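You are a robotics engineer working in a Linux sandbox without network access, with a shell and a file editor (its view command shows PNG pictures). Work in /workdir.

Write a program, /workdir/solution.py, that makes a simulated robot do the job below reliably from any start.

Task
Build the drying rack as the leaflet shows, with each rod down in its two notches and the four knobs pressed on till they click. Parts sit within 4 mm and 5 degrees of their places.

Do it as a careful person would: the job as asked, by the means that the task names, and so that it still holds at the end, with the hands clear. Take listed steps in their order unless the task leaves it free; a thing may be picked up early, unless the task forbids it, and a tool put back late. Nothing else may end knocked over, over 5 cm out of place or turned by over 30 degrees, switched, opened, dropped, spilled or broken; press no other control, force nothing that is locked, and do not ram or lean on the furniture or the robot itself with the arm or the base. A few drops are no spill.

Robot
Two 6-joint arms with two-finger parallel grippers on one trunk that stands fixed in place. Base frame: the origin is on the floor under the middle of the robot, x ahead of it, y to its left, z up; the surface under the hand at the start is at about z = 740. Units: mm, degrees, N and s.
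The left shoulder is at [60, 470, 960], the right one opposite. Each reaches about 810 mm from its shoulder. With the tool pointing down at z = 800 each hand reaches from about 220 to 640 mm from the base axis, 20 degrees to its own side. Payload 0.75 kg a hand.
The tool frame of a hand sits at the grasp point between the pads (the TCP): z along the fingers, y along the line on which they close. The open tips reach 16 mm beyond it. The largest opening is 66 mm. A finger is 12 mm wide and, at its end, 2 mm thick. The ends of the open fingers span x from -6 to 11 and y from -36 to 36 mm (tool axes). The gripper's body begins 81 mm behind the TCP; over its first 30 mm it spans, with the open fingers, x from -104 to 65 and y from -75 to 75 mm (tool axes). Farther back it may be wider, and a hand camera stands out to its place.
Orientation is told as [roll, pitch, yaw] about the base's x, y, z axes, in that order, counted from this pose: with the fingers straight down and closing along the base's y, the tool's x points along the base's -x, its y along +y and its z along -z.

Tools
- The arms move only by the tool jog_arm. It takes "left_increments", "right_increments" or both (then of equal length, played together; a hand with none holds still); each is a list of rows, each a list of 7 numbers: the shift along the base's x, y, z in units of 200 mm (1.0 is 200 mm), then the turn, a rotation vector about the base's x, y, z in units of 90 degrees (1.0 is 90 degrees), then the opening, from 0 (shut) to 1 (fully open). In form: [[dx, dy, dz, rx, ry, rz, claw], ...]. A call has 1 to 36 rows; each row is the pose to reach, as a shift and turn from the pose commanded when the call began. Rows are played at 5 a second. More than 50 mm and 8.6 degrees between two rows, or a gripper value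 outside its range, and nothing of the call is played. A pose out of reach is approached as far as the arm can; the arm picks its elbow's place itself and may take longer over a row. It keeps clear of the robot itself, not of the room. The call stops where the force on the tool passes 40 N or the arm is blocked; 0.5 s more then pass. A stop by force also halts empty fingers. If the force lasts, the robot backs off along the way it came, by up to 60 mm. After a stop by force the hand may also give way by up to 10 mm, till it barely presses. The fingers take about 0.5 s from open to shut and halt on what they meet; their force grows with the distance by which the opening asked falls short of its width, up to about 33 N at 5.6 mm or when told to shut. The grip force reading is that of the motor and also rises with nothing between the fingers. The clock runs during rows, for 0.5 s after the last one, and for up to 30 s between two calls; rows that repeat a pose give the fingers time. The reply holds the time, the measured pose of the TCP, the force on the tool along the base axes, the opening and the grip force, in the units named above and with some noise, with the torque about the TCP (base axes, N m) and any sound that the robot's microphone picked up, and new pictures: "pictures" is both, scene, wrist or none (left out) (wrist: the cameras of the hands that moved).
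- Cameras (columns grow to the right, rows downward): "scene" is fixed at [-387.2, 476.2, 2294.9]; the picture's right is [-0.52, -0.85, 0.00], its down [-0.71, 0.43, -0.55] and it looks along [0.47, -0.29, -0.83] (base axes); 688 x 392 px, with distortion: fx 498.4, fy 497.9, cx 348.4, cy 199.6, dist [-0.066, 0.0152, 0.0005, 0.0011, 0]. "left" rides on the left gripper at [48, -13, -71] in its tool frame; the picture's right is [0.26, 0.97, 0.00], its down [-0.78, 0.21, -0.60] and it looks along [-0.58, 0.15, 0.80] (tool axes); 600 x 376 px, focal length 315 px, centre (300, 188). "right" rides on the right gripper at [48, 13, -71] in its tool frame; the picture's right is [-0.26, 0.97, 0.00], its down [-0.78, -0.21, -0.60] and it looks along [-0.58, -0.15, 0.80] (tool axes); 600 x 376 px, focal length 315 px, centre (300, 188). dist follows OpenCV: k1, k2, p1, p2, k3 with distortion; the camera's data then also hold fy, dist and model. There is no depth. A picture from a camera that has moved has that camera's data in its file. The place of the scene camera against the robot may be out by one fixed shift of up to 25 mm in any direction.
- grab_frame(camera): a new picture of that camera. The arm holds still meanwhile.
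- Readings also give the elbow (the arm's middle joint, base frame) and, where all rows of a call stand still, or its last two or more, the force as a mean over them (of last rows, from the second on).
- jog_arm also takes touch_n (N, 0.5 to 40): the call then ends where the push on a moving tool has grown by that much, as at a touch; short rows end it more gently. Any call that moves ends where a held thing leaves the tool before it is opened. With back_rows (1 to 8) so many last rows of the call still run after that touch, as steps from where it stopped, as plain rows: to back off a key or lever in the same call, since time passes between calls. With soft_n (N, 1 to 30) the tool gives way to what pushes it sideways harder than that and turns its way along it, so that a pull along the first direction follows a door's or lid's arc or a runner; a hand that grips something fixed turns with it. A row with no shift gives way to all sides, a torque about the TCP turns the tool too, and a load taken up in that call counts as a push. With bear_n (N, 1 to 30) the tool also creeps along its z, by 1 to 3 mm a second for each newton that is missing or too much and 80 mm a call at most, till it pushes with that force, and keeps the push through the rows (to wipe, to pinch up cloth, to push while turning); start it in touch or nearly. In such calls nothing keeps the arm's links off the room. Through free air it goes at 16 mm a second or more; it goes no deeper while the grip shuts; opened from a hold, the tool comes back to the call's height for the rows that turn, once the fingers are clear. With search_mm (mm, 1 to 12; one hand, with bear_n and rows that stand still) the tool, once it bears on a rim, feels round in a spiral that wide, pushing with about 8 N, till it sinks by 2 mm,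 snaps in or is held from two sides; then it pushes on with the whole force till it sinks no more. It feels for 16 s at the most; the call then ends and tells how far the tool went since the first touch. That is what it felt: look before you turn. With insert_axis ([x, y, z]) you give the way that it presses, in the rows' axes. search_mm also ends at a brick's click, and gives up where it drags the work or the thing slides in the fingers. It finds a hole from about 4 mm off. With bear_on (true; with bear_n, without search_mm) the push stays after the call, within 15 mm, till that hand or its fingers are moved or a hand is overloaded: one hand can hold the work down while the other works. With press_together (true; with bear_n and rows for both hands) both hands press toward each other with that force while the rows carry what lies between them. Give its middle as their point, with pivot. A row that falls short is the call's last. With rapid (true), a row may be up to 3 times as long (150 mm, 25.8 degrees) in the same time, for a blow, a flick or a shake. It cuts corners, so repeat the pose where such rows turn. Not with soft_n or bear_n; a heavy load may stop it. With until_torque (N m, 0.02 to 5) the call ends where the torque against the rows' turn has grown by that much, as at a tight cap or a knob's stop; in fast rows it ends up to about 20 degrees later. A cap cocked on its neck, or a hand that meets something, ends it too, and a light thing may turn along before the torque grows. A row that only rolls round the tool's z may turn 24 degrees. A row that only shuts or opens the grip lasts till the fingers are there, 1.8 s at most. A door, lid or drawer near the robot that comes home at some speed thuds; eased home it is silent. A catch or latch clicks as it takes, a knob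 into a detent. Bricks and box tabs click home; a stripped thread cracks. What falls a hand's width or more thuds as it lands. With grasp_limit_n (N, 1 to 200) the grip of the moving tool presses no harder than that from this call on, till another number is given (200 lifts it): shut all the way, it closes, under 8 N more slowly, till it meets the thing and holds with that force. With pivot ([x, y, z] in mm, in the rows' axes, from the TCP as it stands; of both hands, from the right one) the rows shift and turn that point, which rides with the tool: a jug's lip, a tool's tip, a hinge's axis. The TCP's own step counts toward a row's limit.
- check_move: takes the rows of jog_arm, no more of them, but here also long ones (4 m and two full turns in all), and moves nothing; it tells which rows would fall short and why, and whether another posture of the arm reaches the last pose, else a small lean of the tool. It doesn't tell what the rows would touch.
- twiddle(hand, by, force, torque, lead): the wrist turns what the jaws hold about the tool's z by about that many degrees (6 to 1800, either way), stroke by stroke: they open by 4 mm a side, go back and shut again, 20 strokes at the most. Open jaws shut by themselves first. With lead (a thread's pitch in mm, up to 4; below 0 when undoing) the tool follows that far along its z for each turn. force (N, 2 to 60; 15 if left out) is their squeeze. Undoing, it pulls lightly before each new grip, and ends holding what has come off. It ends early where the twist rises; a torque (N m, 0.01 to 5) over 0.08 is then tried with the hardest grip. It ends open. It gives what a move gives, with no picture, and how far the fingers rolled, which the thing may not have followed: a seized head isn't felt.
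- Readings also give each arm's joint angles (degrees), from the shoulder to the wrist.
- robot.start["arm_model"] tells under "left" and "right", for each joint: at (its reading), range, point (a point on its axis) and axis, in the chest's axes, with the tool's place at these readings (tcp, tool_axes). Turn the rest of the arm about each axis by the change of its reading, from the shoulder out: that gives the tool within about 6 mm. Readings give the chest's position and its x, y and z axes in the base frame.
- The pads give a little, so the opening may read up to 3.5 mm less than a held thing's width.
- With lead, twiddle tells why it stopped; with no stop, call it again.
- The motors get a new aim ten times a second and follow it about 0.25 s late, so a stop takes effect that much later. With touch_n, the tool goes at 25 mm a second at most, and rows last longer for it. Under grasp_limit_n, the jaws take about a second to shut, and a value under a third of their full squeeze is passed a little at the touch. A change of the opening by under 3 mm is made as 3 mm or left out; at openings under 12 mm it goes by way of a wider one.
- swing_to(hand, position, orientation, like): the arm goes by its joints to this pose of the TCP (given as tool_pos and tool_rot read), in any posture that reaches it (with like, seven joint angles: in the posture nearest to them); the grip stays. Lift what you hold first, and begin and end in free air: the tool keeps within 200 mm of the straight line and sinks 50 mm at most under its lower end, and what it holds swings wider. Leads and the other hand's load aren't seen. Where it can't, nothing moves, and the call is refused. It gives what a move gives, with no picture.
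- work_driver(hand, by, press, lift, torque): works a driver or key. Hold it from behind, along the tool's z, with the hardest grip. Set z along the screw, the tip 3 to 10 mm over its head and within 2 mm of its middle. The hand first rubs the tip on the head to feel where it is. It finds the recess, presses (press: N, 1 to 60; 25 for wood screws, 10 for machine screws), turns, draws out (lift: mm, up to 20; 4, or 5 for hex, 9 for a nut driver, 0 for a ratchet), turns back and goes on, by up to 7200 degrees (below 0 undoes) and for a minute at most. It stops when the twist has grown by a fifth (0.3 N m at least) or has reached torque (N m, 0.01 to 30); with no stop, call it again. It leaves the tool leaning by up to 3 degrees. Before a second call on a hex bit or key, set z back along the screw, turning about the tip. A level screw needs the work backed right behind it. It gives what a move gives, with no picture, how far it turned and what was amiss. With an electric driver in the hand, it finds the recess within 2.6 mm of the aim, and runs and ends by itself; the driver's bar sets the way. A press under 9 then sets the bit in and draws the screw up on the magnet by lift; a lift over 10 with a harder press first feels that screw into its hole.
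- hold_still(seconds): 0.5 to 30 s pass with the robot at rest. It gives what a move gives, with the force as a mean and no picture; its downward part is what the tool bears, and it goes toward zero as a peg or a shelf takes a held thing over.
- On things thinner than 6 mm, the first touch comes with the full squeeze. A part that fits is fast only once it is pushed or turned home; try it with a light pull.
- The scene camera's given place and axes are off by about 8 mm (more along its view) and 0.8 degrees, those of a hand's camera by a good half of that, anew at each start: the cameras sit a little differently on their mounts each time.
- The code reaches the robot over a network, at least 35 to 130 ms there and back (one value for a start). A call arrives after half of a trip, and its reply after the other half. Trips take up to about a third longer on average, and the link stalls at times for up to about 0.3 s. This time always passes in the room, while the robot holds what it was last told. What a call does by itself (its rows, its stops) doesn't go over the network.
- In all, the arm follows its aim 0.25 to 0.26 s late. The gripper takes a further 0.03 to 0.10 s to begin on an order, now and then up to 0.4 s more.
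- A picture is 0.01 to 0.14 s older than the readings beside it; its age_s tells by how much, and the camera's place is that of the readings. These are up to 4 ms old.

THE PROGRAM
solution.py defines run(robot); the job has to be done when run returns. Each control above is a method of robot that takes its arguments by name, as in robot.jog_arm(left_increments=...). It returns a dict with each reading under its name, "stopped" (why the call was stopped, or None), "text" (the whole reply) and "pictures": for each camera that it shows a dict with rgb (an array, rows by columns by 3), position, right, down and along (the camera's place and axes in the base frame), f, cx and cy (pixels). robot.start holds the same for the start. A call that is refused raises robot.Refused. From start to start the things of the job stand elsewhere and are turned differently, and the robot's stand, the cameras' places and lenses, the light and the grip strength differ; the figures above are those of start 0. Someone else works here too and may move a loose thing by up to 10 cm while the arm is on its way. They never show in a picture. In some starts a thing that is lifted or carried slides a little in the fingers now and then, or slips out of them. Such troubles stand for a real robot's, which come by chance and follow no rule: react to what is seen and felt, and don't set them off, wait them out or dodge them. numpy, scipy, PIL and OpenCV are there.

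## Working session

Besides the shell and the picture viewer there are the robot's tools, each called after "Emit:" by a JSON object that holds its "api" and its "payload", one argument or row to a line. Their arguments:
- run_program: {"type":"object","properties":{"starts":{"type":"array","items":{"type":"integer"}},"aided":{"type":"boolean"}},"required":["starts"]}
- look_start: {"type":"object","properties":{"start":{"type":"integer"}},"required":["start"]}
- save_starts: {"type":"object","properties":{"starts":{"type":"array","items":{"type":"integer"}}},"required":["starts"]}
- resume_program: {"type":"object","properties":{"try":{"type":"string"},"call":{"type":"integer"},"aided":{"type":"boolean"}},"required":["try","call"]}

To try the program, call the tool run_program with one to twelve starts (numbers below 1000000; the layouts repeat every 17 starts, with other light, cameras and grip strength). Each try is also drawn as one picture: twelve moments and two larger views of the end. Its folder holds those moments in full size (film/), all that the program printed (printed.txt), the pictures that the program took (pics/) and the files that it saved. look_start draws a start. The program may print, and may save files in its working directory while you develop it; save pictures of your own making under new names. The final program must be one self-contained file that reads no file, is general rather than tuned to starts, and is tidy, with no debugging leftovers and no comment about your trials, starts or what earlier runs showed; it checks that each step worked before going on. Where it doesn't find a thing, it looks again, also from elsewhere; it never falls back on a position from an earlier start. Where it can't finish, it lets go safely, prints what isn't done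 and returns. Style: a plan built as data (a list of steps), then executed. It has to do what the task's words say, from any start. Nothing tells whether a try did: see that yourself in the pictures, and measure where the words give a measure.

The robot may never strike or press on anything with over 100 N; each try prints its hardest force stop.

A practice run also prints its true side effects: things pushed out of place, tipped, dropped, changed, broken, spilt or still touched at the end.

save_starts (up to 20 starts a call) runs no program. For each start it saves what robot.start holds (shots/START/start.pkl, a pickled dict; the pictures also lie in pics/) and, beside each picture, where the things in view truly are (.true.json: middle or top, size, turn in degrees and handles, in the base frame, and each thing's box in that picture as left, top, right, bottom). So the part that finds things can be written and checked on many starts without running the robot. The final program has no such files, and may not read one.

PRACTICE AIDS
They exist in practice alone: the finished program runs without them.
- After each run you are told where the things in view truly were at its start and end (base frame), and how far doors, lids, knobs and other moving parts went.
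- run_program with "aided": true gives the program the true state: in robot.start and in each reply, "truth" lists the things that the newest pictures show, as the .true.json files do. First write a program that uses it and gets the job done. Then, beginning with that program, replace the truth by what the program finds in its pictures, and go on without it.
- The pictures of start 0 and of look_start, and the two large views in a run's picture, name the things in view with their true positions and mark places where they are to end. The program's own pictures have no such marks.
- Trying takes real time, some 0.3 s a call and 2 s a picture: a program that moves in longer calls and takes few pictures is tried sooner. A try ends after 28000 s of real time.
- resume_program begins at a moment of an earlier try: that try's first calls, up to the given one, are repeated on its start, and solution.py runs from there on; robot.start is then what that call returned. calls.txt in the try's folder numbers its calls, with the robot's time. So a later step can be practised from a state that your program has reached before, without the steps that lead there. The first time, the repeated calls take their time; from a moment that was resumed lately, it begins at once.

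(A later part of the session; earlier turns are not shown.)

View /workdir/pics/m.png

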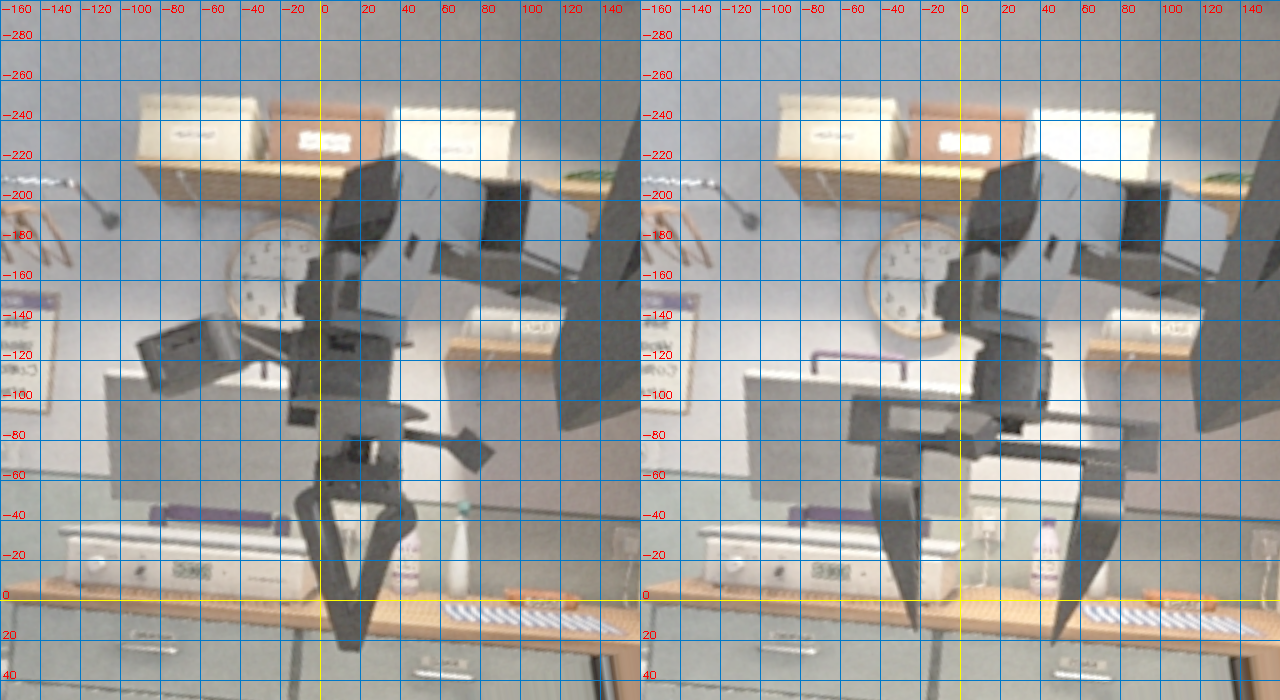

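View /workdir/pics/m1.png

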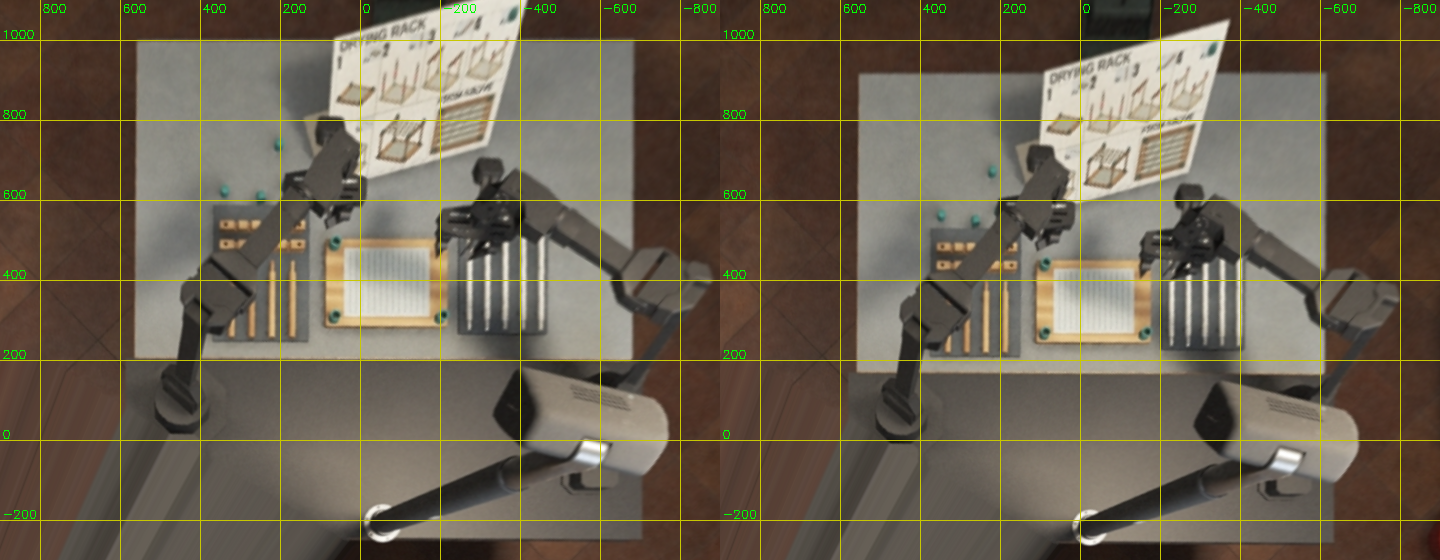

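View /workdir/pics/m2.png

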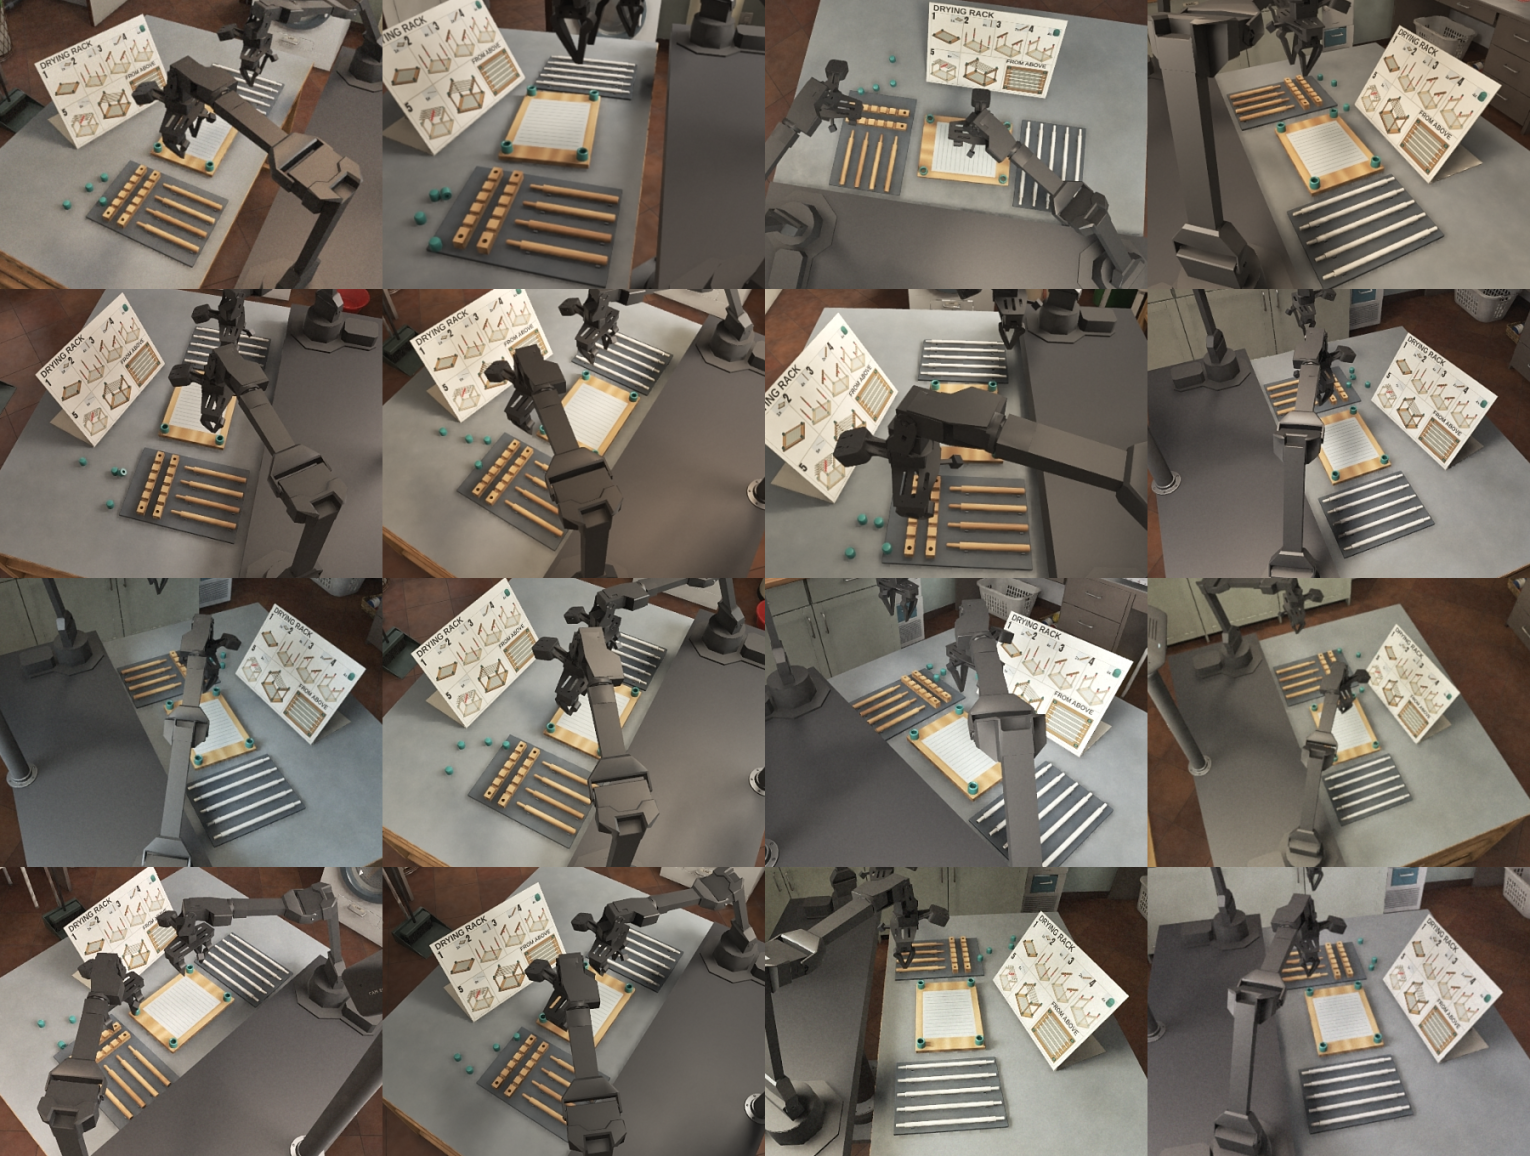

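```bash
cd /workdir/dev
python3 - <<'E'
import json,pickle,numpy as np
t=json.load(open('../shots/3/pics/000_scene.true.json')); 
print(type(t), (t if isinstance(t,list) else t.get('things'))[:3])
print([ (x['name'],x.get('size')) for x in (t if isinstance(t,list) else t['things'])])
s=pickle.load(open('../shots/3/start.pkl','rb')); print({k:v for k,v in s['pictures']['scene'].items() if k!='rgb'}); print(s['text'][:900])
for st in range(17):
    s=pickle.load(open(f'../shots/{st}/start.pkl','rb')); print(st,s['left_tool_pos'],s['left_tool_rot'],s['right_tool_pos'],s['right_tool_rot'],np.round(s['pictures']['scene']['position']),s['pictures']['scene']['rgb'].shape)
log=pickle.load(open('../runs/008_start0/log.pkl','rb')); prev=log[0][2]
for n,k,r in log[1:26]:
    if 'time_s' in r:
        h=k.get('hand')
        if n=='swing_to': print(n,h,round(r['time_s']-prev['time_s'],1),np.round(np.array(r[h+'_joint angles'])-prev[h+'_joint angles']))
        prev=r
print(log[-3][2]['text']); print(log[-3][2].keys())
E
```

```text
<class 'dict'> [{'name': 'rack base', 'centre': [390.0, 12.0, 760.0], 'size': [300.0, 216.0, 40.0], 'yaw': -88.0, 'tilt': 0, 'foot_top_z': [740.0, 780.0], 'box': [309, 165, 421, 249]}, {'name': 'rack post', 'centre': [305.0, 399.0, 756.0], 'size': [16.0, 16.0, 190.0], 'yaw': -90.0, 'tilt': 90, 'foot_top_z': [747.0, 765.0], 'box': [217, 183, 235, 248]}, {'name': 'rack post', 'centre': [305.0, 349.0, 756.0], 'size': [16.0, 16.0, 190.0], 'yaw': -90.0, 'tilt': 90, 'foot_top_z': [747.0, 765.0], 'box': [234, 185, 252, 251]}]
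[('rack base', [300.0, 216.0, 40.0]), ('rack post', [16.0, 16.0, 190.0]), ('rack post', [16.0, 16.0, 190.0]), ('rack post', [16.0, 16.0, 190.0]), ('rack post', [16.0, 16.0, 190.0]), ('notched rail', [20.0, 208.0, 20.0]), ('notched rail', [20.0, 208.0, 20.0]), ('drying rod', [12.0, 12.0, 284.0]), ('drying rod', [12.0, 12.0, 284.0]), ('drying rod', [12.0, 12.0, 284.0]), ('drying rod', [12.0, 12.0, 284.0]), ('drying rod', [12.0, 12.0, 284.0]), ('post knob', [22.0, 22.0, 21.0]), ('post knob', [22.0, 22.0, 21.0]), ('post knob', [22.0, 22.0, 21.0]), ('post knob', [22.0, 22.0, 21.0])]
{'position': array([  45. ,   -3. , 2133.9]), 'right': array([ 0.156 , -0.9878,  0.    ]), 'down': array([-0.9564, -0.151 , -0.25  ]), 'along': array([ 0.2469,  0.039 , -0.9683]), 'f': 498.4, 'cx': 348.4, 'cy': 199.6, 'fy': 497.9, 'dist': array([-0.066 ,  0.0152,  0.0005,  0.0011,  0.    ]), 'model': 'radial', 'age_s': 0.133}
time_s: 0.0
left_tool_pos: [345.1, 350.5, 1064.6]
left_tool_rot: [0.3, 0.7, 0.0]
left_contact_force: [-0.2, 0.3, -0.2]
left_wrist_torque: [0.0, -0.01, 0.01]
left_finger_gap: 66.1
left_grip_force: 0.1
left_joint angles: [22.7, -9.0, 0.0, 99.2, 0.0, 90.5, 22.7]
left_elbow: [71.2, 464.9, 1266.2]
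right_tool_pos: [351.7, -17.3, 998.6]
right_tool_rot: [-1.0, 0.6, 0.2]
right_contact_force: [-0.3, -0.3, -0.1]
right_wrist_torque: [0.02, -0.01, 0.01]
right_finger_gap: 66.1
right_grip_force: 0.0
right_joint angles: [57.2, 43.2, 0.0, 35.3, 0.0, 102.7, 56.9]
right_elbow: [195.0, -261.0, 1137.9]
chest position: [-0.0, -0.2, 960.2]
chest axes: [[1.0, 0.0, 0.0], [0.0, 1.0, 0.0], [0.0, 0.0, 1.0]]
0 [355.1, 220.8, 1075.4] [0.4, 0.7, -0.1] [338.3, -98.2, 1000.7] [-0.7, 0.4, 0.2] [-387.  476. 2295.] (392, 688, 3)
1 [378.0, 336.9, 1080.9] [0.3, 0.8, -0.1] [351.6, -32.5, 1020.5] [-0.9, 0.5, 0.3] [  86.  902. 1790.] (392, 688, 3)
2 [329.2, 258.6, 1121.7] [0.6, 0.6, -0.1] [285.5, -43.1, 1037.8] [-0.8, 0.4, 0.2] [ 232.  763. 1367.] (392, 688, 3)
3 [345.1, 350.5, 1064.6] [0.3, 0.7, 0.0] [351.7, -17.3, 998.6] [-1.0, 0.6, 0.2] [  45.   -3. 2134.] (392, 688, 3)
4 [400.2, 224.9, 1001.0] [0.6, 0.7, -0.2] [322.7, -142.8, 1060.2] [-0.7, 0.5, 0.2] [ 106. -786. 1395.] (392, 688, 3)
5 [308.4, 173.1, 1074.9] [0.6, 0.5, -0.2] [327.5, -130.6, 1001.1] [-0.7, 0.4, 0.3] [ 218.  756. 1897.] (392, 688, 3)
6 [348.3, 230.1, 1053.8] [0.5, 0.5, -0.1] [347.4, -58.3, 1020.5] [-0.7, 0.5, 0.2] [ -20.  681. 1882.] (392, 688, 3)
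7 [438.4, 338.0, 1044.0] [0.3, 0.9, -0.1] [282.9, -57.4, 1077.9] [-0.9, 0.5, 0.2] [ 374.  625. 1569.] (392, 688, 3)
8 [355.3, 309.5, 1061.5] [0.4, 0.5, -0.2] [287.8, -20.4, 1046.0] [-0.8, 0.4, 0.3] [  22. -823. 1811.] (392, 688, 3)
9 [355.0, 338.5, 1130.1] [0.4, 0.7, 0.0] [352.2, -0.3, 998.3] [-0.7, 0.5, 0.2] [ -39. -806. 1829.] (392, 688, 3)
10 [292.8, 198.5, 1131.0] [0.7, 0.5, -0.2] [345.5, -66.5, 1000.0] [-0.8, 0.5, 0.1] [  45.  716. 1936.] (392, 688, 3)
11 [423.0, 385.4, 1031.7] [0.1, 0.8, -0.1] [352.0, -21.9, 998.7] [-0.9, 0.6, 0.2] [ -98. -497. 1507.] (392, 688, 3)
12 [293.9, 297.9, 1127.8] [0.5, 0.6, -0.1] [351.6, -25.0, 999.3] [-0.8, 0.6, 0.2] [-1.000e+00 -8.510e+02  2.302e+03] (392, 688, 3)
13 [320.5, 147.4, 1052.4] [0.6, 0.6, -0.2] [335.5, -107.1, 1033.8] [-0.7, 0.6, 0.2] [-216.  458. 1940.] (392, 688, 3)
14 [310.9, 167.4, 1102.9] [0.6, 0.7, -0.2] [344.4, -74.3, 1030.2] [-0.8, 0.6, 0.2] [  34.  610. 1973.] (392, 688, 3)
15 [262.8, 120.4, 1071.6] [0.7, 0.4, -0.1] [332.5, -117.2, 1031.7] [-0.7, 0.5, 0.1] [ 395. -808. 1588.] (392, 688, 3)
16 [375.5, 370.4, 1079.8] [0.2, 0.8, 0.0] [287.4, -27.4, 1039.7] [-0.8, 0.4, 0.3] [ 181. -899. 1778.] (392, 688, 3)
swing_to left 1.1 [-16.  -6.   0.   9.  -0.  -2. -16.]
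swing_to right 1.4 [-29. -22.   0.  18.   0.   5. -29.]
swing_to left 1.2 [ 15.  16.   0. -16.  -0.  -0. -30.]
swing_to right 2.3 [  -2.    3.    0.   12.   73.  -27. -119.]
swing_to left 1.5 [ 0.  0.  0.  0.  0.  0. 44.]
swing_to left 1.5 [ 0.  0.  0.  0.  0.  0. 45.]
swing_to left 1.5 [ 0.  0.  0.  0.  0.  0. 45.]
swing_to left 3.2 [   0.    0.    0.    0.    0.    0. -180.]
swing_to left 2.0 [ 0.  0.  0.  0.  0. -0. 90.]
swing_to right 2.4 [  5.   2.   0. -19. -73.  29. 122.]
swing_to right 2.5 [   5.   23.    0.  -22.   28.    8. -130.]
swing_to right 2.6 [ -5. -21.   0.  22. -29.  -7. 131.]
swing_to right 1.7 [-34.   8.   0.  34.   0. -44. -34.]
time_s: 46.2
left_tool_pos: [399.7, 199.6, 1043.3]
left_tool_rot: [0.6, 0.9, -0.2]
left_contact_force: [-0.9, 1.2, -0.8]
left_mean force: [-1.01, 0.75, -0.88]
left_wrist_torque: [-0.02, -0.06, -0.02]
left_finger_gap: 66.0
left_grip_force: 0.0
left_joint angles: [38.5, 15.6, 0.0, 72.5, 0.1, 93.0, 38.3]
left_elbow: [168.0, 384.0, 1232.8]
right_tool_pos: [416.5, -518.0, 756.1]
right_tool_rot: [0.0, 0.5, -0.1]
right_contact_force: [-5.8, 0.7, 17.9]
right_mean force: [-5.37, 0.35, 17.07]
right_wrist_torque: [-0.01, 0.17, 0.01]
right_finger_gap: 0.0
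right_grip_force: 0.2
right_joint angles: [-7.7, 26.8, 0.0, 118.0, -0.1, 35.7, -7.5]
right_elbow: [246.8, -494.9, 1201.2]
right joints allow a turn about the tool's z of: [180.0, -160.0]
chest position: [-0.4, 0.4, 960.0]
chest axes: [[1.0, 0.0, 0.0004], [0.0, 1.0, -0.0003], [-0.0004, 0.0003, 1.0]]
stops so far: 1, the hardest at 48 N
dict_keys(['stopped', 'text', 'time_s', 'left_tool_pos', 'left_tool_rot', 'left_contact_force', 'left_mean force', 'left_wrist_torque', 'left_finger_gap', 'left_grip_force', 'left_joint angles', 'left_elbow', 'right_tool_pos', 'right_tool_rot', 'right_contact_force', 'right_mean force', 'right_wrist_torque', 'right_finger_gap', 'right_grip_force', 'right_joint angles', 'right_elbow', "right joints allow a turn about the tool's z of", 'chest position', 'chest axes', 'stops so far', 'pictures'])
```

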